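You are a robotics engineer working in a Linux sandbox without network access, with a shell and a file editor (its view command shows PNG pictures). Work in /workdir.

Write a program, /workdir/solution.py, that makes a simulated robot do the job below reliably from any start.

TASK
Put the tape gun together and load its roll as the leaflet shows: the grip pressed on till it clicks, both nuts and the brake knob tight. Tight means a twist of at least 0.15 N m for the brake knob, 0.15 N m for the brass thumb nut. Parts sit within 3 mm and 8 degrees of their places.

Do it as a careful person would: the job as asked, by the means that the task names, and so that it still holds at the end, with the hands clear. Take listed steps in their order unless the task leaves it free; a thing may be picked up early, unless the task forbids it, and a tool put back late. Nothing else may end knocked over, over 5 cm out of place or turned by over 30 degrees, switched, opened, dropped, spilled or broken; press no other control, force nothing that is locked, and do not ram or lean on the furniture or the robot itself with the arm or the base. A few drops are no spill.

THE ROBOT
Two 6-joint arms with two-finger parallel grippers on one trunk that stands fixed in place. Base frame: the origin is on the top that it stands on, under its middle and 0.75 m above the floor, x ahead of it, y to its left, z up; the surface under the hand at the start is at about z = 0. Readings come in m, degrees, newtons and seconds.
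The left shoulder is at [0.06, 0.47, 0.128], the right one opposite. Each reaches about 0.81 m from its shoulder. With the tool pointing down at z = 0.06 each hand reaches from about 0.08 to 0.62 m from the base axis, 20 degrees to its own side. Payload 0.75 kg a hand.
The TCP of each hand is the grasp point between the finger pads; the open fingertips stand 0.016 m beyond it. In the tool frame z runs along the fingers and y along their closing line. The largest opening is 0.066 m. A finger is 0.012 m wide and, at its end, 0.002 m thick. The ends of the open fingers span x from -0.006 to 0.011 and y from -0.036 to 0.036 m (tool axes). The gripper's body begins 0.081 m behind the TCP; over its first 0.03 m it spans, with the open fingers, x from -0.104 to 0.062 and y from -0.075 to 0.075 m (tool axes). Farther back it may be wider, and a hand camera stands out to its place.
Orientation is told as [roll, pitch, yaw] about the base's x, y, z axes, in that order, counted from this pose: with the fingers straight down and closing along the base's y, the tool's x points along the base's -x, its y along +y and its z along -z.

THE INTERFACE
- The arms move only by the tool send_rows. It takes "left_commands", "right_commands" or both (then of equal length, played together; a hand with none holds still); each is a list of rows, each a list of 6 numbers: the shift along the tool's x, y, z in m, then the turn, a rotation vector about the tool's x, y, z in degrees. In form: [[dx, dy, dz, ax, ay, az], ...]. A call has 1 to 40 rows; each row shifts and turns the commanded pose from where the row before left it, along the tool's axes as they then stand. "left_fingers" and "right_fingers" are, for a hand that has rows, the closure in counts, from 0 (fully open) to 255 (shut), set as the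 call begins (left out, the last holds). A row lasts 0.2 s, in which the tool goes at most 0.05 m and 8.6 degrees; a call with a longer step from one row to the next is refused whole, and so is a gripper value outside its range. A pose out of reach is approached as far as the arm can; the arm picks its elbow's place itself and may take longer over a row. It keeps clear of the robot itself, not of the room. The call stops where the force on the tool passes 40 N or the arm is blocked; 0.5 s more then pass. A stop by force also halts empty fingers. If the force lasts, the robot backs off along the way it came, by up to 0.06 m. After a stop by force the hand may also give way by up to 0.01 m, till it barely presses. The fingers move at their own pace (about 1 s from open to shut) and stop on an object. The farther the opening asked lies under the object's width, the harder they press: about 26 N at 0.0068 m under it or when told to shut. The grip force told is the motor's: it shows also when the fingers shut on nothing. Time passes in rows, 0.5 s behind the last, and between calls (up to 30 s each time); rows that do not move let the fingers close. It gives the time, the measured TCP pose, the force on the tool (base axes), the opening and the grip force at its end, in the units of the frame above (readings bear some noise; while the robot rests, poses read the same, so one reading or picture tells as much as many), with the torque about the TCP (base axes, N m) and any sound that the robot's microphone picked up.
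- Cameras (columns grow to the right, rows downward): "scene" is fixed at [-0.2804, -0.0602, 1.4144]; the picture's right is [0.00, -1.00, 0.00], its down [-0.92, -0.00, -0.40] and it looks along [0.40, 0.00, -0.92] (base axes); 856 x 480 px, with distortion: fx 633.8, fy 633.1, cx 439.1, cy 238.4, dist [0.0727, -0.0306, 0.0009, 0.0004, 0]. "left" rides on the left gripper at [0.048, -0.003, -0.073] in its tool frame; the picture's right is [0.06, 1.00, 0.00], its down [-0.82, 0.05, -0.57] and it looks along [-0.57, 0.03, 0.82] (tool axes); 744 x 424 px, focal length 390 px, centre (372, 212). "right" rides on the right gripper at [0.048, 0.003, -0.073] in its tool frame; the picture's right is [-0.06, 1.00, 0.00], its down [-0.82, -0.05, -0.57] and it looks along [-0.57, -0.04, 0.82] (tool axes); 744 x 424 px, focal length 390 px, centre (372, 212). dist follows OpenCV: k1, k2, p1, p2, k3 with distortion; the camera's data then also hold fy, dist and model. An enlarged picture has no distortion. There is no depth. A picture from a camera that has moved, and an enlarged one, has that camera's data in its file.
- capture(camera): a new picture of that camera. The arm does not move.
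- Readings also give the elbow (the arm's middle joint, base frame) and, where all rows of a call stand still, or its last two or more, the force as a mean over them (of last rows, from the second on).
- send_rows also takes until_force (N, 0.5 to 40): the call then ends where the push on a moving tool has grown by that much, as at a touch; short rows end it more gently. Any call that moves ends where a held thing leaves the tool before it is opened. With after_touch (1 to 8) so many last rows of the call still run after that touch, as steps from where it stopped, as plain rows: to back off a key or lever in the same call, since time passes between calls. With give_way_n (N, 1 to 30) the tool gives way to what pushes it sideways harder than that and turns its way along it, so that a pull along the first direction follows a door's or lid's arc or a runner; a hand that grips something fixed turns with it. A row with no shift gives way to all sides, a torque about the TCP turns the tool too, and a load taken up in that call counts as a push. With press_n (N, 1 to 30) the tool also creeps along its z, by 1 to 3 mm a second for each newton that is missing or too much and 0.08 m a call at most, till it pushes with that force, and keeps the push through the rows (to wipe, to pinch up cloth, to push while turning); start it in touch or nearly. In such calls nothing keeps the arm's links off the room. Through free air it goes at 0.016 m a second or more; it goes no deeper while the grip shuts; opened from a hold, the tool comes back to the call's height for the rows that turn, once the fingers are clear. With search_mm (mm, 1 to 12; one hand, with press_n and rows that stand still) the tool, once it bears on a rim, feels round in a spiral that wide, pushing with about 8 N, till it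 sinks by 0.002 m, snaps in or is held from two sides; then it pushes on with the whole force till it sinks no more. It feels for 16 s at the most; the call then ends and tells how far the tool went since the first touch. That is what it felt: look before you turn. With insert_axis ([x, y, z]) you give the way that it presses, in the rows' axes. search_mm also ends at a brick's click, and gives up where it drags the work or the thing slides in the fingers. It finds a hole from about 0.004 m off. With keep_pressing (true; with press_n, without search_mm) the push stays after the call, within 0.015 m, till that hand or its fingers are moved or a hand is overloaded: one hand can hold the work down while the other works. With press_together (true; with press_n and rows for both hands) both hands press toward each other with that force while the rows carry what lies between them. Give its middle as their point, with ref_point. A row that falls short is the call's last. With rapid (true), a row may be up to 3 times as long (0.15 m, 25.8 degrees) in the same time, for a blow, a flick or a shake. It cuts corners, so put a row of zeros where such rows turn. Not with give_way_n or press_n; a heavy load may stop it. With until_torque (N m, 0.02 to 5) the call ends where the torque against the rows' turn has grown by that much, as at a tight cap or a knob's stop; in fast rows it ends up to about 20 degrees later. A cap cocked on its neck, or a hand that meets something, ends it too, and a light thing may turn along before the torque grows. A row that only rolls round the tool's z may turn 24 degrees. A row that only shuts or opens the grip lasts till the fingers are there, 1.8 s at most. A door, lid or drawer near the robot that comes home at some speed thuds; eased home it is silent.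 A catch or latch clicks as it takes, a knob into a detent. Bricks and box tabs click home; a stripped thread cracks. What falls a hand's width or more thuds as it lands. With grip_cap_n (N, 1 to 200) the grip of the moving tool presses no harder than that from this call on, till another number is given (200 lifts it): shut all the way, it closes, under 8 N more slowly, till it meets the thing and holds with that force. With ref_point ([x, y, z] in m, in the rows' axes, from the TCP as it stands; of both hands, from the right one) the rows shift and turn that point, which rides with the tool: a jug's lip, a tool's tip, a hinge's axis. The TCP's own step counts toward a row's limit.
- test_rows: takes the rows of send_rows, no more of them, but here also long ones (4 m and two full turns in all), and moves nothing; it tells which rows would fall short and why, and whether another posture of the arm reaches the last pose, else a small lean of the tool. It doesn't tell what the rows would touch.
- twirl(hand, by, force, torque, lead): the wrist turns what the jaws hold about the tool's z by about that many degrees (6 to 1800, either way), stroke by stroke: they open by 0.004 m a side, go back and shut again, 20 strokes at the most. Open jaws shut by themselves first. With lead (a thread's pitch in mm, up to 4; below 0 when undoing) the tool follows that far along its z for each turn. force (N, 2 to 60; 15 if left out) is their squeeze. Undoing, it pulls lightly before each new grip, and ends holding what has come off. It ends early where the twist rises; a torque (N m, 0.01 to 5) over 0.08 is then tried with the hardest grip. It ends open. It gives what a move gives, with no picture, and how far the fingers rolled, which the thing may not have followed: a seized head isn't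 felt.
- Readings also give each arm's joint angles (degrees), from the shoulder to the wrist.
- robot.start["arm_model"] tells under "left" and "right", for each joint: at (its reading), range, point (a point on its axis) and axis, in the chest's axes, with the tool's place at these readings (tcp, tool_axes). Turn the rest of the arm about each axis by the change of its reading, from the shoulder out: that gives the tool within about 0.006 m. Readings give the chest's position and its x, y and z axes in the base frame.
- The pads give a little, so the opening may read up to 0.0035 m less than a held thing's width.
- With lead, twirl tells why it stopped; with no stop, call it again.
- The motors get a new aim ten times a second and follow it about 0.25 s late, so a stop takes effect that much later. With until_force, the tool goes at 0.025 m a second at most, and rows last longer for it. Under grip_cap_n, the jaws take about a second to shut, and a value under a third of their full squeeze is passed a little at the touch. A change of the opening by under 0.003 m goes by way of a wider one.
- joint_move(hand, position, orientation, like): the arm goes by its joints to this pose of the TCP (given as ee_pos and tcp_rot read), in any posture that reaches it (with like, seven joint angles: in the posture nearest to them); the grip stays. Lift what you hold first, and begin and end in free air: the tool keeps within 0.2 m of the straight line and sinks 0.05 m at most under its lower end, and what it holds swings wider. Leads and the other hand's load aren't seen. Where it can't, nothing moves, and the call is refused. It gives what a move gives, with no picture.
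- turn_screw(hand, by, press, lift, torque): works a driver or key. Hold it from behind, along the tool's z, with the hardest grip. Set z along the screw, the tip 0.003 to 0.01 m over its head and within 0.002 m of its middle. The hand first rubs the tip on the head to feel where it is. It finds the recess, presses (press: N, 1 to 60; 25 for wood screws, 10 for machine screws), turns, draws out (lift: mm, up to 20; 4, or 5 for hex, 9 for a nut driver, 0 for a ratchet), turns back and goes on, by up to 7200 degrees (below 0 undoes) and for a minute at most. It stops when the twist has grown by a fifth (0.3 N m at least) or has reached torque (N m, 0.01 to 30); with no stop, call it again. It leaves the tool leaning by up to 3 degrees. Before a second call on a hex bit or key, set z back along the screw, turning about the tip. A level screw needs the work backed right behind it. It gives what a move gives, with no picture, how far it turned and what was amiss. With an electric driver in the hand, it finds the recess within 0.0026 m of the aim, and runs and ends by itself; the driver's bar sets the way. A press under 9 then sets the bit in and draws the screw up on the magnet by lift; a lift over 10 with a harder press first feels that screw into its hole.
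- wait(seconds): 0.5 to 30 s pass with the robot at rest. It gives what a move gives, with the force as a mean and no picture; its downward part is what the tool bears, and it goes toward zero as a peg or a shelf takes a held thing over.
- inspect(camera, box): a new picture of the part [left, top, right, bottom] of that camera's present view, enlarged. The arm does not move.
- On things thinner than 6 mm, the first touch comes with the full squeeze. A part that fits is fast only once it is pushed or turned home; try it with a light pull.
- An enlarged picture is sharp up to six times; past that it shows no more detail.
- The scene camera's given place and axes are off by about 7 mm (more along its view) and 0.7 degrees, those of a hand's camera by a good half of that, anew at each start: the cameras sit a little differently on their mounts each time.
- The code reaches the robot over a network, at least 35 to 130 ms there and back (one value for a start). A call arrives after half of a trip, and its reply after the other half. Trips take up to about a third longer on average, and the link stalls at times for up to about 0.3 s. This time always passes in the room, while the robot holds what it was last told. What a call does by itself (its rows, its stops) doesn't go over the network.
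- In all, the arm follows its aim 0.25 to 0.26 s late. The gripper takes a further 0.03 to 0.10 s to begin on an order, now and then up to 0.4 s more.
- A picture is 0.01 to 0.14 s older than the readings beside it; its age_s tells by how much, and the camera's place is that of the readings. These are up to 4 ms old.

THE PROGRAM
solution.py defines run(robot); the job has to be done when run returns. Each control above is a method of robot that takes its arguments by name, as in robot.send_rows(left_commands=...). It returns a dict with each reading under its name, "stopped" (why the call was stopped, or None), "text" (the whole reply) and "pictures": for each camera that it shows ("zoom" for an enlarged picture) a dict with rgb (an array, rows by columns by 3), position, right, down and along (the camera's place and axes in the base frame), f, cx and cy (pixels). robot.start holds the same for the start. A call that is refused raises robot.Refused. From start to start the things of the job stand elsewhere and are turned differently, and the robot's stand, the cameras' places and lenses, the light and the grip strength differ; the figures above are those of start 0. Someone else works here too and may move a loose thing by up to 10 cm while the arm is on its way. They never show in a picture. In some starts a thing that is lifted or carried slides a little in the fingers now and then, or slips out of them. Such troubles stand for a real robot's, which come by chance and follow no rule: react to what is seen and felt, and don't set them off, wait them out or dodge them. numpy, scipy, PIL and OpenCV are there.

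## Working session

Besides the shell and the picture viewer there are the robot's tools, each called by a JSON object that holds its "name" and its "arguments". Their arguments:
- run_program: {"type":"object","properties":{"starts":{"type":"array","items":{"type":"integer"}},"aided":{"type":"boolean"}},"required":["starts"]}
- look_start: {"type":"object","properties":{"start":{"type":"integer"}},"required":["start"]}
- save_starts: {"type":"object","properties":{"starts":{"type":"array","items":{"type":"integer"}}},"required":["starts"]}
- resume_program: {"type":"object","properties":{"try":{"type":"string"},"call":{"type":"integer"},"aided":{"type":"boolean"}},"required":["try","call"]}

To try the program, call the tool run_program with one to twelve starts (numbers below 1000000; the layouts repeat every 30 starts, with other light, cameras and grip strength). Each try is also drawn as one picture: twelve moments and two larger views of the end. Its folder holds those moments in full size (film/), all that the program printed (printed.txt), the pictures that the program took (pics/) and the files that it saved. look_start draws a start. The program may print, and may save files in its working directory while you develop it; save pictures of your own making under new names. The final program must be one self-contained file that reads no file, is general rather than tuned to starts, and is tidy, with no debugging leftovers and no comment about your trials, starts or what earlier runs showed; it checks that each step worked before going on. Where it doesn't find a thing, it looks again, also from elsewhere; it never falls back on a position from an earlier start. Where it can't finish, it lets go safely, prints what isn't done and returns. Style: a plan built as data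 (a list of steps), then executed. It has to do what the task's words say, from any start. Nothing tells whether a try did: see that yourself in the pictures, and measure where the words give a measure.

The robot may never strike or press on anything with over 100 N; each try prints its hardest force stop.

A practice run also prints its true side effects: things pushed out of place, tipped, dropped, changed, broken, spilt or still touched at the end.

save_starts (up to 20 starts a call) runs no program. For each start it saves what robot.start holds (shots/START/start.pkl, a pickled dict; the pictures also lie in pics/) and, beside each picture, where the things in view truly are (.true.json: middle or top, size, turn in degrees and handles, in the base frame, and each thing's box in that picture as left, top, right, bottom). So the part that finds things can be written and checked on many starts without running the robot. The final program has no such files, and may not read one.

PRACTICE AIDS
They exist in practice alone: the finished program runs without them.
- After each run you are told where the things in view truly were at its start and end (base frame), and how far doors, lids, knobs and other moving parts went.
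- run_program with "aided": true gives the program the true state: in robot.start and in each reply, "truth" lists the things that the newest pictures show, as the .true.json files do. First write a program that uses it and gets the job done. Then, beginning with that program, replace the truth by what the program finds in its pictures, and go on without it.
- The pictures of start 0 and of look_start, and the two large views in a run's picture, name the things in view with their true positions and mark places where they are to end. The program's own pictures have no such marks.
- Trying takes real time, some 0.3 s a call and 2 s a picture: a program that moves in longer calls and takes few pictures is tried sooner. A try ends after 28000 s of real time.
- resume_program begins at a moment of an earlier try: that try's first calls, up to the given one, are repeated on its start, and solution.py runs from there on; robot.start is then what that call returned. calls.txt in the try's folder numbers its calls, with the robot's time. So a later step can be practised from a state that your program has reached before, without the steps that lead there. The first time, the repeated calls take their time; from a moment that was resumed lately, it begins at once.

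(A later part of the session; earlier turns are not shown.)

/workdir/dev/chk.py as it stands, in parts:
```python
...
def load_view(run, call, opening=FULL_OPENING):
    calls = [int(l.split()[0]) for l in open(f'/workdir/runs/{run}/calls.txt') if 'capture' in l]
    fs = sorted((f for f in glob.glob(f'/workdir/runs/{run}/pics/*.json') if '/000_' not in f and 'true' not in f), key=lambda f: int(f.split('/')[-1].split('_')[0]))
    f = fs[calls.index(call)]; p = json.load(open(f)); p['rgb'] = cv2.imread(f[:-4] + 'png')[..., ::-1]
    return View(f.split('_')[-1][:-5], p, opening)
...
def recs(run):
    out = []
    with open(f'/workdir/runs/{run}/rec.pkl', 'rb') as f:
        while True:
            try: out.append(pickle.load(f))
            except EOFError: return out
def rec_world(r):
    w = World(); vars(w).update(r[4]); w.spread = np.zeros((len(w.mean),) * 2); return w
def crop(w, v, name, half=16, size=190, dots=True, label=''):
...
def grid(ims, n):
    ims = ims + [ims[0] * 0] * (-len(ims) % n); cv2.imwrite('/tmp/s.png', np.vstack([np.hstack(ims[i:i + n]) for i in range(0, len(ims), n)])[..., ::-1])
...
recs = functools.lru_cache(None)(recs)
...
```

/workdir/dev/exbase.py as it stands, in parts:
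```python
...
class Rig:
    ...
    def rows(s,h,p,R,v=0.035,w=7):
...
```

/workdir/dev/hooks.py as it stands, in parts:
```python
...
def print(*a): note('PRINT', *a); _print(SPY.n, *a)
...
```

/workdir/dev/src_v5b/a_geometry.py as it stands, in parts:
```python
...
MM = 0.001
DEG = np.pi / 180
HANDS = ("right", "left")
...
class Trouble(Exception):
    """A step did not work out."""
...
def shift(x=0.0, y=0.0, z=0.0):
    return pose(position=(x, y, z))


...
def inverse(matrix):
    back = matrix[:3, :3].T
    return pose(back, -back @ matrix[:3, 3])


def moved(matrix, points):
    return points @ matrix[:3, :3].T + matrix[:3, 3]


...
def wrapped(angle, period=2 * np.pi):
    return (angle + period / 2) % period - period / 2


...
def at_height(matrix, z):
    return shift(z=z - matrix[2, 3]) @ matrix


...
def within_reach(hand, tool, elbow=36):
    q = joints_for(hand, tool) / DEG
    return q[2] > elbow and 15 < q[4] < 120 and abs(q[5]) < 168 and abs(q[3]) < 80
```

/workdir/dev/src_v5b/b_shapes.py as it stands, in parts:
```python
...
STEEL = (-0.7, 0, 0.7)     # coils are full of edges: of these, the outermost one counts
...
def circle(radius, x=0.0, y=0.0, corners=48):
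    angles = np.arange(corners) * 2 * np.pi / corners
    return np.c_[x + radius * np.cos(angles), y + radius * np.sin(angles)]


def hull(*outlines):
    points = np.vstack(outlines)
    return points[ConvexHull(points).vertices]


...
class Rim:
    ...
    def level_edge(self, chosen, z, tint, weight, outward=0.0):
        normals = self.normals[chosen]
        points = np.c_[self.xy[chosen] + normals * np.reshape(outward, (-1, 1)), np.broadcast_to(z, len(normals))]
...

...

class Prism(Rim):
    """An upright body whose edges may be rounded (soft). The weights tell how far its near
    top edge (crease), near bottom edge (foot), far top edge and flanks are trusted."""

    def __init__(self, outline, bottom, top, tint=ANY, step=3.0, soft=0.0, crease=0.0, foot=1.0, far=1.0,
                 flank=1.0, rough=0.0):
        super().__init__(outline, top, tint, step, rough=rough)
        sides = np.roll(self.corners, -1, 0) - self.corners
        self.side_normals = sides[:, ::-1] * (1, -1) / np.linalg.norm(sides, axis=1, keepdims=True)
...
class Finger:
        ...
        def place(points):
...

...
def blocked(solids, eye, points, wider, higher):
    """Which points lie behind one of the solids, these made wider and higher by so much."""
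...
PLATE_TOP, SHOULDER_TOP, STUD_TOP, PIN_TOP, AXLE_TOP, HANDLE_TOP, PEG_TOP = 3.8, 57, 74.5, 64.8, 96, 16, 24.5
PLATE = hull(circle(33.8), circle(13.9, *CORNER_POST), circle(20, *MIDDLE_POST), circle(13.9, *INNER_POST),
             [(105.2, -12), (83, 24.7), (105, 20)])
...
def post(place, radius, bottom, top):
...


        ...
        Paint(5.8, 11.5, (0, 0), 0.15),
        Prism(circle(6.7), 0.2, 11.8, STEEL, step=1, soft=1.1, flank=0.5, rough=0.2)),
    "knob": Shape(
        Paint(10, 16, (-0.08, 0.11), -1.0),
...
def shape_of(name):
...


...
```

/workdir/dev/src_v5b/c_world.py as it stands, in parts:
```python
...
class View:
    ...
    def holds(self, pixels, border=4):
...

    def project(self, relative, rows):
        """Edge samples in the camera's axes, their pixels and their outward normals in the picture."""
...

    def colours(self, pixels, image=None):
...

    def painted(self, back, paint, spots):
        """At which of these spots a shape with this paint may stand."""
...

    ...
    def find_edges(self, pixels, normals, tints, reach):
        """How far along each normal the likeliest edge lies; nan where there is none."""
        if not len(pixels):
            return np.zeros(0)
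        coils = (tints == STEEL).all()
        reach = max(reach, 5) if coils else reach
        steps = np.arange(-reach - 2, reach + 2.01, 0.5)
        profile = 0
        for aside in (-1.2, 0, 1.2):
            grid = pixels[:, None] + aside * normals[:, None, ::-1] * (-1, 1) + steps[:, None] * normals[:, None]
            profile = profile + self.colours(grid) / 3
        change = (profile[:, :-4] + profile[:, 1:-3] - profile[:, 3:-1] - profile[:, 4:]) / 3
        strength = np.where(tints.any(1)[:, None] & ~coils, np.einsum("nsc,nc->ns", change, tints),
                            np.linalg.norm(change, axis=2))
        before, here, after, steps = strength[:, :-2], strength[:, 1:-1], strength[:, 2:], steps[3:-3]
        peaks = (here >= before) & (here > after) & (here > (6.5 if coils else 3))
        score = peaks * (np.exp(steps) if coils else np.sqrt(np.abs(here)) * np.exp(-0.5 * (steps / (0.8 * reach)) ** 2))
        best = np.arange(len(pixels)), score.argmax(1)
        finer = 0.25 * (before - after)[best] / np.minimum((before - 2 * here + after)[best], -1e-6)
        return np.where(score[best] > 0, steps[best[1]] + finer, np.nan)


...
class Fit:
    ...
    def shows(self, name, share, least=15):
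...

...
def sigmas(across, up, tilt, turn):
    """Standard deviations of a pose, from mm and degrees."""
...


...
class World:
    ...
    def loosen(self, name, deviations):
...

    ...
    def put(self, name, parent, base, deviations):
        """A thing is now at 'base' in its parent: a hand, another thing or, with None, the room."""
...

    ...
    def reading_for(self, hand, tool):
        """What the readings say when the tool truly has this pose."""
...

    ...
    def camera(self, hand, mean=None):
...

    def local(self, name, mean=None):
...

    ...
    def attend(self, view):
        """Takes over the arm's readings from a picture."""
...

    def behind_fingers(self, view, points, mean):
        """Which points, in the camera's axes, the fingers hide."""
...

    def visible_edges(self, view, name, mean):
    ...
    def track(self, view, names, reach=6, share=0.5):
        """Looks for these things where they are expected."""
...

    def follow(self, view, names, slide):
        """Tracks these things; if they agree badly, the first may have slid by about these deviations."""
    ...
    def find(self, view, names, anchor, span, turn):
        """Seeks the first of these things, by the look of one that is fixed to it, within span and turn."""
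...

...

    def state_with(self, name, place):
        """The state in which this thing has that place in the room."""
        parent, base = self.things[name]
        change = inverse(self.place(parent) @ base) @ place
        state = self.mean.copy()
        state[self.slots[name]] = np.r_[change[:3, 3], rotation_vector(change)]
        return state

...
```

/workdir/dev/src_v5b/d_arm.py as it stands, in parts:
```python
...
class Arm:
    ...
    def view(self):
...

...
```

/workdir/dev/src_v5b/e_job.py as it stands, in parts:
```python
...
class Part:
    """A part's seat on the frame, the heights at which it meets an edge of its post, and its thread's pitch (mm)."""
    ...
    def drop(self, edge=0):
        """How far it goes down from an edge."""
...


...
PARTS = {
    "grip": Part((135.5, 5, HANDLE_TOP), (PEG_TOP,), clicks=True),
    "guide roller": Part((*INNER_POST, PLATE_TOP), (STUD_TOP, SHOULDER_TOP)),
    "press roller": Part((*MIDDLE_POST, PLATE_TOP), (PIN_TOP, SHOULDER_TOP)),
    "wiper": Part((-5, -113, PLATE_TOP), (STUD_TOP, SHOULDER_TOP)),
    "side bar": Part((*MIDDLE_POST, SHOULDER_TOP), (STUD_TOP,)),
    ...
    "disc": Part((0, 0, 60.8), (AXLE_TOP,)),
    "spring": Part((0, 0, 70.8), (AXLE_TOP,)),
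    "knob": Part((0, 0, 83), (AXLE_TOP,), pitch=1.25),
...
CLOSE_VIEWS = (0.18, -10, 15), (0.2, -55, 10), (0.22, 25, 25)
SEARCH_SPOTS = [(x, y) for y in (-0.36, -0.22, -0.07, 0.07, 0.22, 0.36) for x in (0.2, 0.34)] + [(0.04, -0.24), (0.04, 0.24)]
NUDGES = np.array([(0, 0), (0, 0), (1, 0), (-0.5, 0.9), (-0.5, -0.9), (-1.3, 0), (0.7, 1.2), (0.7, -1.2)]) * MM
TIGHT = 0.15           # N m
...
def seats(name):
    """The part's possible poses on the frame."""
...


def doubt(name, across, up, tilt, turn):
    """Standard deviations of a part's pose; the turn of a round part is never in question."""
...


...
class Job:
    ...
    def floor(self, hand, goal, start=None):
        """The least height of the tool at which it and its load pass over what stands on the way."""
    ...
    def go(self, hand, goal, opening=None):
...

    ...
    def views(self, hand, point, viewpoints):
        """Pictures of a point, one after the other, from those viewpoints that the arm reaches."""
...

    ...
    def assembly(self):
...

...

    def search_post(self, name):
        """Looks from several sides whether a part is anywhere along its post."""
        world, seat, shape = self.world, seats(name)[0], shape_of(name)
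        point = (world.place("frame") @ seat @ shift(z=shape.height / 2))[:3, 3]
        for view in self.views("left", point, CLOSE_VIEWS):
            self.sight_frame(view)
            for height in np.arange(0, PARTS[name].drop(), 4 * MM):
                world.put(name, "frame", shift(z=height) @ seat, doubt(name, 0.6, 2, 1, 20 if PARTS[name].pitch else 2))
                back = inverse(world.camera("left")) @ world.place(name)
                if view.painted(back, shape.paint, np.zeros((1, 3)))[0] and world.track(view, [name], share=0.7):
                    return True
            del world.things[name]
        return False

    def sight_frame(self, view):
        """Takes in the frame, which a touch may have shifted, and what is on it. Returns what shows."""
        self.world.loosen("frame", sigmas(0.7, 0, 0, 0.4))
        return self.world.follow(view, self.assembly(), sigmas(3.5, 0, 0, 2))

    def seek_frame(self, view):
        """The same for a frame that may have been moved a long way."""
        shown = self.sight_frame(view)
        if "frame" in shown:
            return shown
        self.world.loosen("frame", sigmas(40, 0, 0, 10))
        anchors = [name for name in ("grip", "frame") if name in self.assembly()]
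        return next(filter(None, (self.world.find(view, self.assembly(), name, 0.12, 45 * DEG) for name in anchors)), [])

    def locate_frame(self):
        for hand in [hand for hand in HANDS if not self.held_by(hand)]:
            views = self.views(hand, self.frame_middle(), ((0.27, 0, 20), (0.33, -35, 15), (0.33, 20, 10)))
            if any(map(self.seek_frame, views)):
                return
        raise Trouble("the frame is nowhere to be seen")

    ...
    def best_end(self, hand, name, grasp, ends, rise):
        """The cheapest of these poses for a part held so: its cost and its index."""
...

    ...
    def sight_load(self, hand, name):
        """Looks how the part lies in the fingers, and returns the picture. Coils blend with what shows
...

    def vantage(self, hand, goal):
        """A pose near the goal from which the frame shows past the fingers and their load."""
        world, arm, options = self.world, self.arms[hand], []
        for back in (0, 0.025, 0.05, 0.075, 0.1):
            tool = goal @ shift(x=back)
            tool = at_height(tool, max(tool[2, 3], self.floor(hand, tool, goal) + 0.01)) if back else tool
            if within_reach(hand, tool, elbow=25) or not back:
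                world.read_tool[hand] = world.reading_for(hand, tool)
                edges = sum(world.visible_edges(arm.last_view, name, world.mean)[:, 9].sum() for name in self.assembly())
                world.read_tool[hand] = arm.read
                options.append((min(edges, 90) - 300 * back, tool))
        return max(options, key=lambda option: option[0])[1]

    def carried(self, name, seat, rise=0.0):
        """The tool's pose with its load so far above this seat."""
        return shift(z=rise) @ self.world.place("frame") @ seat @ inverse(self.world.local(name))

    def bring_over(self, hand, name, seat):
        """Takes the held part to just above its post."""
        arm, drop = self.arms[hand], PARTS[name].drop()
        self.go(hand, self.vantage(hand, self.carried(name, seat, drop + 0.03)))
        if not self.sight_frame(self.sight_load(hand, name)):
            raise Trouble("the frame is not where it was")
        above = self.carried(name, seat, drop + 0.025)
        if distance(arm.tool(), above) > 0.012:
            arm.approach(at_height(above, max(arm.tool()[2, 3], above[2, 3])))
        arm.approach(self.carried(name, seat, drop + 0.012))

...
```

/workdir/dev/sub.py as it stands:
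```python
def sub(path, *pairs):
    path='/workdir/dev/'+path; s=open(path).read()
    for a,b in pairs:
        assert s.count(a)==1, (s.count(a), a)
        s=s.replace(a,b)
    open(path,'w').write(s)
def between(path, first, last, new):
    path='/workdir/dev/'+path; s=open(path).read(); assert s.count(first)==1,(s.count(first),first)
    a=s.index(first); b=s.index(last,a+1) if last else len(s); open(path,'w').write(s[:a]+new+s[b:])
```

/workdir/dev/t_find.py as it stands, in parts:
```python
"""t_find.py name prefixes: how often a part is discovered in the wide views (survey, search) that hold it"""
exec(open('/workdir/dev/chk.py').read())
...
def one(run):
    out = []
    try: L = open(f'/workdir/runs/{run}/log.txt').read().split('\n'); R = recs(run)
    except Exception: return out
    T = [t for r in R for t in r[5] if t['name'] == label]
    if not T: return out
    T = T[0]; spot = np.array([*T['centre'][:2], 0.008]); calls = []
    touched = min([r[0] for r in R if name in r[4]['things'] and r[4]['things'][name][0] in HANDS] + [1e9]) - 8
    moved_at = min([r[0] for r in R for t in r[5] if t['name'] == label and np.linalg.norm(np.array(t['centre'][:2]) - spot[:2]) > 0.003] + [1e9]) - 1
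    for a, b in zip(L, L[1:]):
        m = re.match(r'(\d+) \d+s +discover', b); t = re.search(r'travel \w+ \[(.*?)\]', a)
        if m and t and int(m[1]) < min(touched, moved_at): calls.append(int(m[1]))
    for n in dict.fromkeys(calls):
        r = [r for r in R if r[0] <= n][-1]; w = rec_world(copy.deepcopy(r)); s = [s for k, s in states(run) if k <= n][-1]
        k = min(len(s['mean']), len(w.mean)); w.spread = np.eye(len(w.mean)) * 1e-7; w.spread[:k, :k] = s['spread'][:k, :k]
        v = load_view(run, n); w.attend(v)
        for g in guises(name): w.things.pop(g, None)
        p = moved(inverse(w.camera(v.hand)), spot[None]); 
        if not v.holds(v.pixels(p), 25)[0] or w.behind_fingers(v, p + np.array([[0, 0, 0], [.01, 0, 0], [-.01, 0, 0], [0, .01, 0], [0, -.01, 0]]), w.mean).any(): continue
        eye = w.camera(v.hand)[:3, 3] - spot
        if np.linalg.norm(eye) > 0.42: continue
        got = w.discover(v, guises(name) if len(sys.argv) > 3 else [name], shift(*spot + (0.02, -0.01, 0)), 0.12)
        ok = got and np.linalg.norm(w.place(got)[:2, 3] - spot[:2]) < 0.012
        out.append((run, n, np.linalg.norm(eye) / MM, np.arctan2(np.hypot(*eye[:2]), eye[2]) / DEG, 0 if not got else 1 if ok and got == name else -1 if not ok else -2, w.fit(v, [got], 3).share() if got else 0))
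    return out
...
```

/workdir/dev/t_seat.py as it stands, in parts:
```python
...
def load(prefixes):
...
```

```bash
cd /workdir; python3 - <<'E'
exec(open('/workdir/dev/chk.py').read())
for run in ('031_start66', '031_start70'):
    R = recs(run); last = None
    for r in R:
        for t in r[5]:
            if t['name'] == 'brake spring' and t['centre'] != last: print(run, r[0], t['centre']); last = t['centre']
E
```

```text
031_start66 5 [0.199, -0.33, 0.014]
031_start66 94 [0.195, -0.331, 0.014]
031_start66 130 [0.194, -0.331, 0.014]
031_start66 185 [0.191, -0.333, 0.014]
031_start66 365 [0.192, -0.334, 0.014]
031_start66 914 [0.191, -0.336, 0.056]
031_start66 928 [0.17, -0.011, 0.006]
031_start66 945 [0.169, -0.009, 0.029]
031_start66 948 [0.349, 0.099, 0.117]
031_start66 950 [0.351, 0.098, 0.11]
031_start66 972 [0.351, 0.098, 0.077]
031_start66 1044 [0.353, 0.096, 0.077]
031_start66 1074 [0.353, 0.097, 0.077]
031_start66 1081 [0.354, 0.097, 0.077]
031_start66 1088 [0.356, 0.097, 0.077]
031_start66 1093 [0.355, 0.098, 0.077]
031_start66 1098 [0.356, 0.098, 0.077]
031_start66 1117 [0.358, 0.098, 0.077]
031_start66 1141 [0.358, 0.099, 0.077]
031_start70 5 [0.184, -0.343, 0.014]
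031_start70 130 [0.181, -0.344, 0.014]
031_start70 183 [0.179, -0.345, 0.014]
031_start70 345 [0.179, -0.346, 0.014]
031_start70 1116 [0.178, -0.348, 0.058]
031_start70 1129 [0.174, -0.072, 0.006]
031_start70 1146 [0.174, -0.071, 0.033]
031_start70 1149 [0.301, 0.072, 0.11]
031_start70 1151 [0.303, 0.073, 0.114]
031_start70 1175 [0.302, 0.073, 0.077]
031_start70 1329 [0.303, 0.073, 0.077]
031_start70 1334 [0.303, 0.074, 0.077]
031_start70 1348 [0.302, 0.074, 0.077]
031_start70 1356 [0.301, 0.074, 0.077]
031_start70 1363 [0.3, 0.075, 0.077]
031_start70 1396 [0.299, 0.076, 0.077]
```

```bash
cd /workdir; python3 - <<'E'
exec(open('/workdir/dev/sub.py').read())
sub('t_find.py', ("    moved_at = min([r[0] for r in R for t in r[5] if t['name'] == label and np.linalg.norm(np.array(t['centre'][:2]) - spot[:2]) > 0.003] + [1e9]) - 1\n", "    moved_at = 1e9; track = [(r[0], t['centre']) for r in R for t in r[5] if t['name'] == label and r[0] < touched + 6]\n"),
 ("        v = load_view(run, n); w.attend(v)\n", "        v = load_view(run, n); w.attend(v); spot = np.array([*min(track, key=lambda e: abs(e[0] - n))[1][:2], 0.008])\n"))
E
time python3 dev/t_find.py spring 031,028,025,023,020; python3 dev/t_pick.py spring 031,028,025; python3 dev/t_hand.py spring 028,025 | tail -1
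```

```text
dist 0-200 angle 0-12: n 25 found 18 elsewhere 0 wrong guise 0 share 0.92
dist 0-200 angle 12-27: n 33 found 30 elsewhere 0 wrong guise 0 share 0.90
dist 0-200 angle 27-60: n 13 found 11 elsewhere 0 wrong guise 0 share 0.82
dist 200-300 angle 0-12: n 44 found 31 elsewhere 0 wrong guise 0 share 0.86
dist 200-300 angle 12-27: n 4 found 0 elsewhere 0 wrong guise 0 share 0.00
dist 200-300 angle 27-60: n 19 found 9 elsewhere 0 wrong guise 0 share 0.81
dist 300-420 angle 12-27: n 48 found 7 elsewhere 1 wrong guise 0 share 0.74
dist 300-420 angle 27-60: n 4 found 0 elsewhere 0 wrong guise 0 share 0.00
['028_59:352', '028_59:373', '028_61:976', '031_66:866', '031_66:868', '031_66:882', '031_66:884', '031_66:898', '031_68:985', '031_69:1132', '031_69:1134', '031_74:19', '031_77:902']
spring 66 share [0.74 0.91] z -0.1 sd 0.3 61:976(F) 66:868(F) 66:884(F) 69:1063(F) 69:1065(F) 69:1067(F) 69:1069(F) 69:1071(F) 69:1073(F)
23 carries 58 looks; failed 0 share pct [0.07 0.39 0.57 0.79]
real	0m26.163s
user	0m47.619s
sys	0m1.830s
```

```bash
cd /workdir; python3 - <<'E'
exec(open('/workdir/dev/sub.py').read())
sub('src/b_shapes.py', ('''class Prism(Rim):''', '''class Well(Rim):
    """The mouth of a bore that is dark only where one looks steeply through it to the ground."""

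    def edges(self, eye):
        ground = self.xy + (self.xy - eye[:2]) * self.top / (eye[2] - self.top)
        through = np.hypot(*ground.T) < np.hypot(*self.xy.T) + 1.2 * MM
        return self.level_edge(through & (np.hypot(*eye[:2]) < 0.48 * eye[2]), self.top, self.tint, self.weight)


class Prism(Rim):'''),
('''STEEL, step=1, soft=1.1, flank=0.5, rough=0.2)),
    "knob"''', '''STEEL, step=1, soft=1.1, flank=0.5, rough=0.2),
        Well(circle(4.6), 11.2, step=0.7, rough=0.2)),
    "knob"'''))
sub('src/c_world.py', ('''        coils = (tints == STEEL).all()
        reach = max(reach, 5) if coils else reach
''', '''        coils = (tints == STEEL).all(1, keepdims=True)
        reach = max(reach, 5) if coils.any() else reach
'''),
('''(here > (6.5 if coils else 3))
        score = peaks * (np.exp(steps) if coils else np.sqrt(np.abs(here)) * np.exp(-0.5 * (steps / (0.8 * reach)) ** 2))
''', '''(here > np.where(coils, 6.5, 3))
        nearness = np.exp(-0.5 * (steps / (0.8 * reach)) ** 2)
        score = peaks * np.where(coils, np.exp(steps), np.sqrt(np.abs(here)) * nearness)
'''))
E
time python3 dev/t_find.py spring 031,028,025,023,020; python3 dev/t_pick.py spring 031,028,025; python3 dev/t_hand.py spring 028,025 | tail -1
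```

```text
dist 0-200 angle 0-12: n 25 found 15 elsewhere 0 wrong guise 0 share 0.88
dist 0-200 angle 12-27: n 33 found 30 elsewhere 0 wrong guise 0 share 0.90
dist 0-200 angle 27-60: n 13 found 11 elsewhere 0 wrong guise 0 share 0.82
dist 200-300 angle 0-12: n 44 found 30 elsewhere 0 wrong guise 0 share 0.86
dist 200-300 angle 12-27: n 4 found 0 elsewhere 0 wrong guise 0 share 0.00
dist 200-300 angle 27-60: n 19 found 9 elsewhere 0 wrong guise 0 share 0.81
dist 300-420 angle 12-27: n 48 found 7 elsewhere 1 wrong guise 0 share 0.74
dist 300-420 angle 27-60: n 4 found 0 elsewhere 0 wrong guise 0 share 0.00
['028_59:352', '028_59:373', '028_61:976', '031_66:864', '031_66:866', '031_66:868', '031_66:882', '031_66:884', '031_66:898', '031_68:983', '031_68:985', '031_69:1132', '031_74:19', '031_76:952', '031_77:902', '031_77:904']
spring 66 share [0.74 0.91] z -0.1 sd 0.3 61:976(F) 66:868(F) 66:884(F) 69:1063(F) 69:1065(F) 69:1067(F) 69:1069(F) 69:1071(F) 69:1073(F)
23 carries 58 looks; failed 0 share pct [0.07 0.39 0.57 0.79]
real	0m27.308s
user	0m52.305s
sys	0m1.563s
```

```bash
cd /workdir; sed -i 's/Well(circle(4.6), 11.2, step=0.7, rough=0.2)/Well(circle(4.6), 11.6, step=0.7, rough=0.2)/' dev/src/b_shapes.py; python3 dev/t_find.py spring 031,028,025,023,020; python3 dev/t_pick.py spring 031,028,025; python3 dev/t_hand.py spring 028,025 | tail -1
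```

```text
dist 0-200 angle 0-12: n 25 found 24 elsewhere 0 wrong guise 0 share 0.84
dist 0-200 angle 12-27: n 33 found 28 elsewhere 0 wrong guise 0 share 0.82
dist 0-200 angle 27-60: n 13 found 11 elsewhere 0 wrong guise 0 share 0.82
dist 200-300 angle 0-12: n 44 found 41 elsewhere 0 wrong guise 0 share 0.88
dist 200-300 angle 12-27: n 4 found 4 elsewhere 0 wrong guise 0 share 0.83
dist 200-300 angle 27-60: n 19 found 9 elsewhere 0 wrong guise 0 share 0.81
dist 300-420 angle 12-27: n 48 found 39 elsewhere 2 wrong guise 0 share 0.77
dist 300-420 angle 27-60: n 4 found 0 elsewhere 0 wrong guise 0 share 0.00
['020_38:17', '028_58:943', '028_59:352', '028_59:373', '028_61:976', '031_66:882', '031_66:884', '031_66:900', '031_69:1148', '031_74:19']
spring 62 share [0.7  0.86] z 0.2 sd 0.3 58:943(T) 61:976(F) 66:868(F) 66:882(T) 66:884(F) 66:900(T) 66:928(T) 69:1063(F) 69:1065(F)
23 carries 58 looks; failed 0 share pct [0.07 0.39 0.57 0.75]
```

```bash
cd /workdir; cat > /tmp/a.py <<'E'
exec(open('/workdir/dev/chk.py').read())
ims = []; D = []
for run in sorted(r for r in os.listdir('/workdir/runs') if r[:3] in ('031',)):
    seen = set()
    for r in recs(run):
        th = r[4]['things']
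        if 'spring' in r[3] and th['spring'][0] is None and r[0] not in seen:
            seen.add(r[0]); w = rec_world(copy.deepcopy(r)); v = load_view(run, r[0], r[2])
            eye = (inverse(w.place('spring')) @ w.camera(v.hand))[:3, 3]; a = np.arctan2(np.hypot(*eye[:2]), eye[2]) / DEG
            rel = inverse(w.camera(v.hand)) @ w.place('spring'); rows = w.visible_edges(v, 'spring', w.mean); rows = rows[rows[:, 7] != 0]
            if len(rows) and eye[2] < .2:
                P, px, n = v.project(rel, rows); f = v.find_edges(px, n, rows[:, 6:9], 5) * P[:, 2] / v.focus / MM
                ang = np.abs(wrapped(np.arctan2(rows[:, 1], rows[:, 0]) - np.arctan2(eye[1], eye[0]))) / DEG
                D += [(a, x, y) for x, y in zip(ang, f)]
            ims.append((a, crop(w, v, 'spring', 13, 200, True, f'{run[-2:]} {r[0]} {a:.0f} {eye[2]/MM:.0f}')))
D = np.array(D)
for a0, a1 in ((0, 10), (10, 20), (20, 27)):
    for b in range(0, 180, 20):
        s = D[(D[:, 0] >= a0) & (D[:, 0] < a1) & (D[:, 1] >= b) & (D[:, 1] < b + 20), 2]
        if len(s): print(a0, b, len(s), 'nan', np.isnan(s).sum(), np.nanpercentile(s, [10, 50, 90]))
ims.sort(key=lambda e: e[0]); print(len(ims))
grid([i for a, i in ims][::3][:24], 8)
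E
python3 /tmp/a.py
```

```text
0 0 99 nan 0 [0.08 0.85 1.39]
0 20 101 nan 0 [0.04 0.26 1.34]
0 40 100 nan 0 [0.07 0.3  1.35]
0 60 101 nan 0 [-0.1   0.19  1.29]
0 80 99 nan 0 [-0.23  0.16  1.24]
0 100 101 nan 0 [-0.01  0.2   1.23]
0 120 101 nan 0 [0.   0.17 1.02]
0 140 99 nan 0 [0.   0.14 0.25]
0 160 101 nan 0 [0.01 0.15 0.22]
10 0 81 nan 0 [0.21 0.49 1.25]
10 20 84 nan 0 [0.12 0.34 1.3 ]
10 40 83 nan 0 [0.1  0.25 0.86]
10 60 68 nan 0 [0.06 0.25 1.34]
20 0 146 nan 0 [0.17 0.43 0.61]
20 20 147 nan 0 [0.16 0.39 0.58]
20 40 144 nan 0 [0.07 0.31 0.59]
20 60 45 nan 0 [-0.61  0.25  1.26]
94
```

View /tmp/s.png

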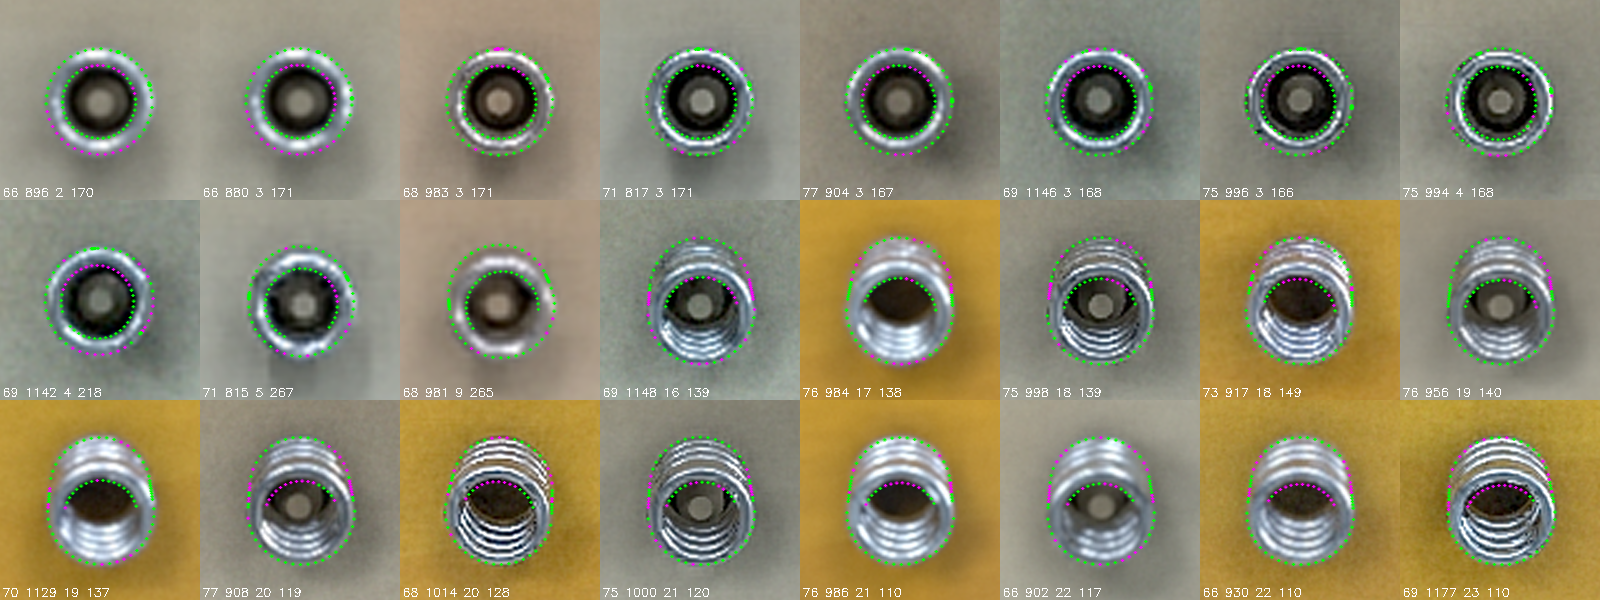

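```bash
cd /workdir; sed -i 's/Well(circle(4.6), 11.6, step=0.7, rough=0.2)/Well(circle(4.92), 11.6, step=0.7, rough=0.25)/' dev/src/b_shapes.py; python3 dev/t_find.py spring 031,028,025,023,020; python3 dev/t_pick.py spring 031,028,025; python3 dev/t_hand.py spring 028,025 | tail -1;  python3 dev/t_find.py spring 031,028,025,023,020 guises
```

```text
dist 0-200 angle 0-12: n 25 found 24 elsewhere 0 wrong guise 0 share 0.82
dist 0-200 angle 12-27: n 33 found 26 elsewhere 0 wrong guise 0 share 0.76
dist 0-200 angle 27-60: n 13 found 11 elsewhere 0 wrong guise 0 share 0.82
dist 200-300 angle 0-12: n 44 found 44 elsewhere 0 wrong guise 0 share 0.91
dist 200-300 angle 12-27: n 4 found 4 elsewhere 0 wrong guise 0 share 0.84
dist 200-300 angle 27-60: n 19 found 9 elsewhere 0 wrong guise 0 share 0.81
dist 300-420 angle 12-27: n 48 found 44 elsewhere 2 wrong guise 0 share 0.78
dist 300-420 angle 27-60: n 4 found 0 elsewhere 0 wrong guise 0 share 0.00
['020_38:17', '028_58:943', '028_59:352', '028_59:373', '028_60:866', '028_61:976', '031_66:868', '031_66:884', '031_69:1144', '031_73:886', '031_74:19', '031_74:908']
spring 62 share [0.71 0.83] z 0.0 sd 0.4 58:943(T) 60:866(T) 61:976(F) 66:868(F) 66:884(F) 66:928(T) 69:1065(F) 69:1067(F) 69:1069(F)
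23 carries 58 looks; failed 0 share pct [0.07 0.38 0.54 0.79]
dist 0-200 angle 0-12: n 25 found 24 elsewhere 0 wrong guise 0 share 0.82
dist 0-200 angle 12-27: n 33 found 24 elsewhere 0 wrong guise 3 share 0.76
dist 0-200 angle 27-60: n 13 found 11 elsewhere 0 wrong guise 0 share 0.82
dist 200-300 angle 0-12: n 44 found 44 elsewhere 0 wrong guise 0 share 0.91
dist 200-300 angle 12-27: n 4 found 4 elsewhere 0 wrong guise 0 share 0.84
dist 200-300 angle 27-60: n 19 found 7 elsewhere 0 wrong guise 2 share 0.81
dist 300-420 angle 12-27: n 48 found 44 elsewhere 2 wrong guise 0 share 0.78
dist 300-420 angle 27-60: n 4 found 0 elsewhere 0 wrong guise 2 share 0.00
['020_37:413', '020_38:17', '020_38:332', '028_58:943', '028_59:352', '028_59:373', '028_60:866', '028_61:976', '028_63:829', '031_66:868', '031_66:884', '031_69:1057', '031_69:1130', '031_69:1144', '031_70:65', '031_73:886', '031_74:19', '031_74:908']
```

```bash
cd /workdir; cp dev/src/b_shapes.py /tmp/b.py
sed -i 's/through & (np.hypot(\*eye\[:2\]) < 0.48 \* eye\[2\])/through \& (eye[2] > 0.155)/' dev/src/b_shapes.py; echo A;  python3 dev/t_find.py spring 031,028,025,023,020 guises; python3 dev/t_pick.py spring 031,028,025; cp dev/src/b_shapes.py /tmp/bA.py
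cp /tmp/b.py dev/src/b_shapes.py; sed -i 's/Well(circle(4.92), 11.6, step=0.7, rough=0.25)/Well(circle(4.92), 11.6, step=0.7, rough=0.5)/' dev/src/b_shapes.py; echo B;  python3 dev/t_find.py spring 031,028,025,023,020 guises; python3 dev/t_pick.py spring 031,028,025
```

```text
A
dist 0-200 angle 0-12: n 25 found 24 elsewhere 0 wrong guise 0 share 0.82
dist 0-200 angle 12-27: n 33 found 30 elsewhere 0 wrong guise 0 share 0.90
dist 0-200 angle 27-60: n 13 found 11 elsewhere 0 wrong guise 0 share 0.82
dist 200-300 angle 0-12: n 44 found 44 elsewhere 0 wrong guise 0 share 0.91
dist 200-300 angle 12-27: n 4 found 4 elsewhere 0 wrong guise 0 share 0.84
dist 200-300 angle 27-60: n 19 found 10 elsewhere 0 wrong guise 1 share 0.83
dist 300-420 angle 12-27: n 48 found 44 elsewhere 2 wrong guise 0 share 0.78
dist 300-420 angle 27-60: n 4 found 2 elsewhere 0 wrong guise 2 share 0.81
['020_38:17', '020_38:502', '028_59:352', '028_59:373', '028_61:976', '031_66:868', '031_66:884', '031_69:1057', '031_69:1130', '031_69:1144', '031_74:19']
spring 67 share [0.74 0.87] z -0.1 sd 0.4 61:976(F) 66:868(F) 66:884(F) 69:1063(F) 69:1065(F) 69:1067(F) 69:1069(F) 69:1071(F) 69:1073(F)
B
dist 0-200 angle 0-12: n 25 found 25 elsewhere 0 wrong guise 0 share 0.97
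dist 0-200 angle 12-27: n 33 found 28 elsewhere 0 wrong guise 0 share 0.84
dist 0-200 angle 27-60: n 13 found 11 elsewhere 0 wrong guise 0 share 0.82
dist 200-300 angle 0-12: n 44 found 44 elsewhere 0 wrong guise 0 share 0.92
dist 200-300 angle 12-27: n 4 found 4 elsewhere 0 wrong guise 0 share 0.84
dist 200-300 angle 27-60: n 19 found 7 elsewhere 0 wrong guise 2 share 0.81
dist 300-420 angle 12-27: n 48 found 44 elsewhere 2 wrong guise 0 share 0.78
dist 300-420 angle 27-60: n 4 found 0 elsewhere 0 wrong guise 2 share 0.00
['020_37:413', '020_38:17', '020_38:332', '028_58:943', '028_59:352', '028_59:373', '028_61:976', '028_64:904', '031_66:868', '031_66:884', '031_69:1057', '031_69:1130', '031_74:19']
spring 63 share [0.67 0.88] z 0.2 sd 0.4 55:900(T) 58:943(T) 61:976(F) 63:817(F) 66:868(F) 66:884(F) 66:928(T) 69:1065(F) 69:1067(F)
```

```bash
cd /workdir; cp /tmp/b.py dev/src/b_shapes.py; python3 - <<'E'
exec(open('/workdir/dev/sub.py').read())
sub('src/b_shapes.py', ('through & (np.hypot(*eye[:2]) < 0.48 * eye[2])', 'through & (eye[2] > 0.155)'),
 ('Well(circle(4.92), 11.6, step=0.7, rough=0.25)', 'Well(circle(4.9), 11.6, step=0.7, rough=0.45)'),
 ('''"""The mouth of a bore that is dark only where one looks steeply through it to the ground."""''',
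  '''"""The mouth of an open bore: from afar it is dark where one looks through it to the ground."""'''))
sub('src/c_world.py', ('''    def state_with(self, name, place):''', '''    def coiled(self, view):
        """Whether the spring shows on the axle. It has no outline against the disc, but its top coil glitters."""
        back = inverse(self.camera(view.hand)) @ self.place("frame")
        ring = np.vstack([np.c_[circle(radius), np.full(48, SPRING_SEAT + 11)] for radius in (5, 5.7, 6.4)]) * MM
        ring = moved(back, ring[~blocked(shape_of("frame").solids, inverse(back)[:3, 3], ring, 1 * MM, 2 * MM)])
        pixels = view.pixels(ring)
        pixels = pixels[view.holds(pixels) & ~self.behind_fingers(view, ring, self.mean)]
        grey = view.colours(pixels[None])[0].mean(1) if len(pixels) > 40 else np.ones(1)
        return grey.std() > 0.29 * grey.mean()

    def state_with(self, name, place):'''))
sub('src/b_shapes.py', ('PLATE = hull(', 'SPRING_SEAT = 70.8\nPLATE = hull('))
sub('src/e_job.py', ('"spring": Part((0, 0, 70.8), (AXLE_TOP,)),', '"spring": Part((0, 0, SPRING_SEAT), (AXLE_TOP,)),'))
E
python3 dev/t_find.py spring 031,028,025,023,020 guises; python3 dev/t_pick.py spring 031,028,025; cat > /tmp/a.py <<'E'
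exec(open('/workdir/dev/t_seat.py').read().split("if __name__")[0])
C = load(['031', '028', '025', '023', '020'])
print([(run, n, on) for run, n, on, w, v in C if w.coiled(v) != on], len(C))
for run, n, on, w, v in C:
    back = inverse(w.camera(v.hand)) @ w.place("frame")
    ring = np.vstack([np.c_[circle(radius), np.full(48, SPRING_SEAT + 11)] for radius in (5, 5.7, 6.4)]) * MM
    ring = moved(back, ring[~blocked(shape_of("frame").solids, inverse(back)[:3, 3], ring, 1 * MM, 2 * MM)]); print(len(ring), (~w.behind_fingers(v, ring, w.mean)).sum(), end='; ')
E
python3 /tmp/a.py
```

```text
dist 0-200 angle 0-12: n 25 found 25 elsewhere 0 wrong guise 0 share 0.95
dist 0-200 angle 12-27: n 33 found 30 elsewhere 0 wrong guise 0 share 0.90
dist 0-200 angle 27-60: n 13 found 11 elsewhere 0 wrong guise 0 share 0.82
dist 200-300 angle 0-12: n 44 found 44 elsewhere 0 wrong guise 0 share 0.91
dist 200-300 angle 12-27: n 4 found 4 elsewhere 0 wrong guise 0 share 0.85
dist 200-300 angle 27-60: n 19 found 11 elsewhere 0 wrong guise 0 share 0.82
dist 300-420 angle 12-27: n 48 found 44 elsewhere 2 wrong guise 0 share 0.78
dist 300-420 angle 27-60: n 4 found 2 elsewhere 0 wrong guise 2 share 0.83
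['020_38:17', '028_59:352', '028_59:373', '028_61:976', '031_66:868', '031_66:884', '031_69:1057', '031_69:1130', '031_74:19']
spring 67 share [0.74 0.91] z -0.0 sd 0.4 61:976(F) 66:868(F) 66:884(F) 69:1063(F) 69:1065(F) 69:1067(F) 69:1069(F) 69:1071(F) 69:1073(F)
[('020_start33', 948, True), ('020_start33', 950, True), ('020_start34', 925, True)] 78
87 87; 89 89; 90 90; 94 94; 89 89; 89 89; 92 92; 90 90; 89 89; 91 91; 91 91; 89 89; 93 93; 91 91; 89 89; 91 91; 89 89; 94 94; 89 89; 90 90; 90 90; 89 89; 91 91; 89 89; 89 89; 87 87; 87 87; 90 90; 92 92; 89 89; 89 89; 89 89; 89 89; 92 92; 92 92; 90 90; 89 89; 89 89; 92 92; 89 89; 89 89; 93 93; 89 89; 89 89; 88 88; 89 89; 90 90; 94 94; 94 94; 88 88; 90 90; 89 89; 90 90; 93 93; 89 89; 88 88; 90 90; 89 89; 89 89; 89 89; 89 89; 90 90; 91 91; 90 90; 90 90; 89 89; 91 91; 92 92; 88 88; 89 89; 90 90; 91 91; 91 91; 90 90; 89 89; 88 88; 90 90; 89 89; 
```

```bash
cd /workdir; python3 - <<'E'
exec(open('/workdir/dev/sub.py').read())
between('src/e_job.py', '    def search_post(self, name):', '    def locate_frame(self):', '''    def search_post(self, name):
        """Looks from several sides whether a part is anywhere along its post."""
        world, seat, shape = self.world, seats(name)[0], shape_of(name)
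        point = (world.place("frame") @ seat @ shift(z=shape.height / 2))[:3, 3]
        for view in self.views("left", point, CLOSE_VIEWS):
            self.sight_frame(view)
            for height in np.arange(0, PARTS[name].drop(), 4 * MM):
                world.put(name, "frame", shift(z=height) @ seat, doubt(name, 0.6, 2, 1, 20 if PARTS[name].pitch else 2))
                back = inverse(world.camera("left")) @ world.place(name)
                if name == "spring":
                    if world.coiled(view):
                        return True
                elif view.painted(back, shape.paint, np.zeros((1, 3)))[0] and world.track(view, [name], share=0.7):
                    return True
            del world.things[name]
        return False

    def sight_frame(self, view, far=False):
        """Takes in the frame, which a touch may have shifted (or someone, a long way), and what is on it.
        Returns what shows."""
        world, outlined = self.world, [name for name in self.assembly() if name != "spring"]
        world.loosen("frame", sigmas(0.7, 0, 0, 0.4))
        shown = world.follow(view, outlined, sigmas(3.5, 0, 0, 2))
        if far and "frame" not in shown:
            world.loosen("frame", sigmas(40, 0, 0, 10))
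            finds = (world.find(view, outlined, name, 0.12, 45 * DEG) for name in ("grip", "frame") if name in outlined)
            shown = next(filter(None, finds), [])
        return shown + ["spring"] if shown and "spring" in self.assembly() and world.coiled(view) else shown

    def seek_frame(self, view):
        return self.sight_frame(view, far=True)

''')
between('src/e_job.py', '    def vantage(self, hand, goal):', '    def carried(self', '''    def vantages(self, hand, goal):
        """Poses near the goal, first those from which most of the frame shows past the fingers and their load."""
        world, arm, options = self.world, self.arms[hand], []
        for offset in VANTAGES:
            tool = goal @ shift(*offset)
            if offset.any():
                tool = at_height(tool, max(tool[2, 3], self.floor(hand, tool, goal) + 0.01))
            if within_reach(hand, tool, elbow=25) or not offset.any():
                world.read_tool[hand] = world.reading_for(hand, tool)
                edges = sum(world.visible_edges(arm.last_view, name, world.mean)[:, 9].sum() for name in self.assembly())
                world.read_tool[hand] = arm.read
                options.append((min(edges, 90) - 300 * offset[0] - 700 * abs(offset[1]), tool))
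        return [tool for _, tool in sorted(options, key=lambda option: -option[0])]

''')
sub('src/e_job.py', ('''        self.go(hand, self.vantage(hand, self.carried(name, seat, drop + 0.03)))
        if not self.sight_frame(self.sight_load(hand, name)):
            raise Trouble("the frame is not where it was")
''', '''        for vantage in self.vantages(hand, self.carried(name, seat, drop + 0.03))[:3]:
            self.go(hand, vantage)
            if self.sight_frame(self.sight_load(hand, name)):
                break
        else:
            raise Trouble("the frame is not where it was")
'''), ('NUDGES = ', '''VANTAGES = np.array([(0, 0), (25, 0), (50, 0), (75, 0), (100, 0), (0, 50), (0, -50), (0, 90), (0, -90)]) * MM
NUDGES = '''))
E
cat > dev/t_vant.py <<'E'
exec(open('/workdir/dev/chk.py').read())
for run in sorted(r for r in os.listdir('/workdir/runs') if r[:3] in sys.argv[1]):
    L = open(f'/workdir/runs/{run}/log.txt').read().split('\n'); R = recs(run); line = []
    for name in sys.argv[2].split(','):
        rs = [r for r in R if name in r[4]['things'] and r[4]['things'][name][0] in HANDS and r[4]['things'][name][0] == r[1]]
        if not rs: continue
        r = [r for r in rs if r[1] == rs[-1][1]][0]; hand = r[1]
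        w = rec_world(copy.deepcopy(r)); v = load_view(run, r[0], r[2])
        class A: last_view = v; read = w.read_tool[hand]; tool = staticmethod(lambda: w.tool(hand))
        j = Job.__new__(Job); j.world = w; j.arms = {hand: A}; j.failed_grips = []
        ends = [w.place('frame') @ s for s in seats(name)]; drop = PARTS[name].drop()
        seat = seats(name)[j.best_end(hand, name, inverse(w.local(name)), ends, drop + 0.015)[1]]
        goal = j.carried(name, seat, drop + 0.03); out = []
        for tool in j.vantages(hand, goal)[:3]:
            w.read_tool[hand] = w.reading_for(hand, tool)
            e = {n: w.visible_edges(v, n, w.mean)[:, 9].sum() for n in j.assembly()}; w.read_tool[hand] = A.read
            out.append('%d,%d:%d' % (*np.round((inverse(goal) @ tool)[:2, 3] / MM), sum(e.values())))
        line.append(name[:6] + ' ' + ' '.join(out))
    print(run[-2:], ' | '.join(line))
E
python3 dev/t_vant.py 031 roll,disc,hub,washer; python3 dev/t_vant.py 031 "grip,press roller,wiper,side bar,knob"
```

```text
66 roll 0,0:101 25,0:109 50,0:141 | disc 25,0:134 0,0:79 50,0:158 | hub 0,0:87 25,0:109 50,0:189 | washer 0,0:247 25,0:258 50,0:259
67 roll 0,-90:69 0,0:0 25,0:0 | hub 0,0:87 25,0:162 50,0:162 | washer 0,0:441 25,0:483 50,0:488
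68 roll 0,0:100 25,0:98 50,0:137 | disc 25,0:105 0,0:76 50,0:143 | hub 0,0:87 25,0:108 50,0:173 | washer 0,0:229 25,0:293 50,0:319
69 roll 0,0:105 25,0:127 50,0:146 | disc 50,0:152 0,0:74 25,0:76 | hub 25,0:97 0,0:75 50,0:148 | washer 0,0:247 25,0:256 50,0:254
70 roll 0,0:104 25,0:98 50,0:136 | disc 0,0:88 25,0:111 50,0:159 | hub 0,0:92 25,0:119 50,0:170 | washer 50,0:142 75,0:285 100,0:414
71 roll 0,0:100 50,0:129 25,0:78 | disc 50,0:144 0,0:74 25,0:77 | hub 0,0:87 25,0:91 50,0:152 | washer 25,0:90 0,0:76 50,0:103
72 roll 0,-90:63 0,0:0 25,0:0 | hub 25,0:145 50,0:151 75,0:174 | washer 0,0:87 25,0:143 50,0:177
73 roll 0,0:101 50,0:130 25,0:82 | disc 0,0:87 25,0:101 50,0:152 | hub 0,0:91 25,0:123 50,0:159 | washer 0,0:241 25,0:325 50,0:341
74 roll 0,0:101 25,0:102 50,0:139 | disc 0,0:82 25,0:124 50,0:161 | hub 0,0:88 25,0:113 50,0:182 | washer 0,0:124 25,0:105 50,0:173
75 roll 0,0:103 25,0:119 50,0:144 | disc 50,0:145 75,0:158 0,0:65 | hub 25,0:94 50,0:140 75,0:169 | washer 0,0:246 25,0:258 50,0:251
76 roll 0,0:99 50,0:116 75,0:117 | disc 0,0:80 50,0:137 25,0:79 | hub 0,0:88 25,0:104 50,0:159 | washer 0,0:226 25,0:259 50,0:253
77 roll 0,0:108 25,0:139 50,0:150 | disc 0,0:94 25,0:163 50,0:169 | hub 0,0:92 25,0:141 50,0:205 | washer 0,0:261 25,0:256 50,0:247
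66 grip 25,0:44 0,0:28 0,50:50 | press  0,0:84 25,0:123 50,0:127 | wiper 0,0:213 25,0:149 50,0:76 | side b 0,0:107 25,0:151 0,-50:148 | knob 0,0:156 25,0:171 50,0:247
67 grip 25,0:39 0,0:16 0,50:37 | press  0,0:86 25,0:124 50,0:138 | wiper 0,0:205 25,0:126 0,50:218 | side b 25,0:139 0,0:80 50,0:124
68 grip 50,0:61 25,0:43 0,0:26 | press  0,0:90 25,0:125 50,0:136 | wiper 0,0:208 25,0:143 50,0:72 | side b 0,0:107 25,0:148 50,0:130 | knob 0,0:153 25,0:165 50,0:248
69 grip 25,0:38 0,0:16 0,50:39 | press  0,0:84 25,0:116 50,0:130 | wiper 0,0:222 25,0:166 50,0:97 | side b 0,0:100 25,0:139 0,-50:105 | knob 0,0:171 25,0:175 50,0:265
70 grip 50,0:57 25,0:39 75,0:50 | press  0,0:89 25,0:129 50,0:139 | wiper 0,0:196 25,0:146 50,0:92 | side b 0,0:88 25,0:144 50,0:126 | knob 0,0:146 25,0:170 50,0:253
71 grip 25,0:43 0,0:27 0,50:48 | press  0,0:97 25,0:124 50,0:141 | wiper 0,0:176 25,0:126 0,50:188 | side b 0,0:92 25,0:146 50,0:129 | knob 0,0:120 25,0:151 50,0:192
72 grip 50,0:53 25,0:38 0,0:16 | press  0,0:85 25,0:122 50,0:134 | wiper 0,0:163 25,0:105 50,0:85 | side b 0,0:95 25,0:143 50,0:133
73 grip 50,0:59 25,0:43 0,0:26 | press  0,0:93 25,0:123 50,0:142 | wiper 0,0:183 25,0:137 50,0:91 | side b 0,0:92 25,0:146 50,0:129
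74 grip 50,0:62 25,0:42 0,0:27 | press  25,0:120 0,0:81 50,0:126 | wiper 0,0:204 25,0:143 50,0:77 | side b 0,0:97 25,0:154 50,0:136 | knob 0,0:146 25,0:164 50,0:258
75 grip 50,0:55 25,0:38 0,0:19 | press  25,0:122 0,0:79 50,0:133 | wiper 0,0:218 25,0:162 50,0:83 | side b 0,0:82 25,0:145 50,0:123 | knob 0,0:170 25,0:173 50,0:268
76 grip 50,0:65 75,0:65 25,0:45 | press  0,0:89 25,0:126 50,0:128 | wiper 0,0:174 25,0:118 50,0:81 | side b 0,0:97 25,0:153 50,0:129 | knob 0,0:113 25,0:160 50,0:215
77 grip 50,-1:53 25,0:38 0,0:15 | press  0,0:87 25,0:121 50,0:133 | wiper 0,0:229 25,0:169 50,0:110 | side b 0,0:94 25,0:141 50,0:124 | knob 0,0:163 25,0:185 50,0:280
```

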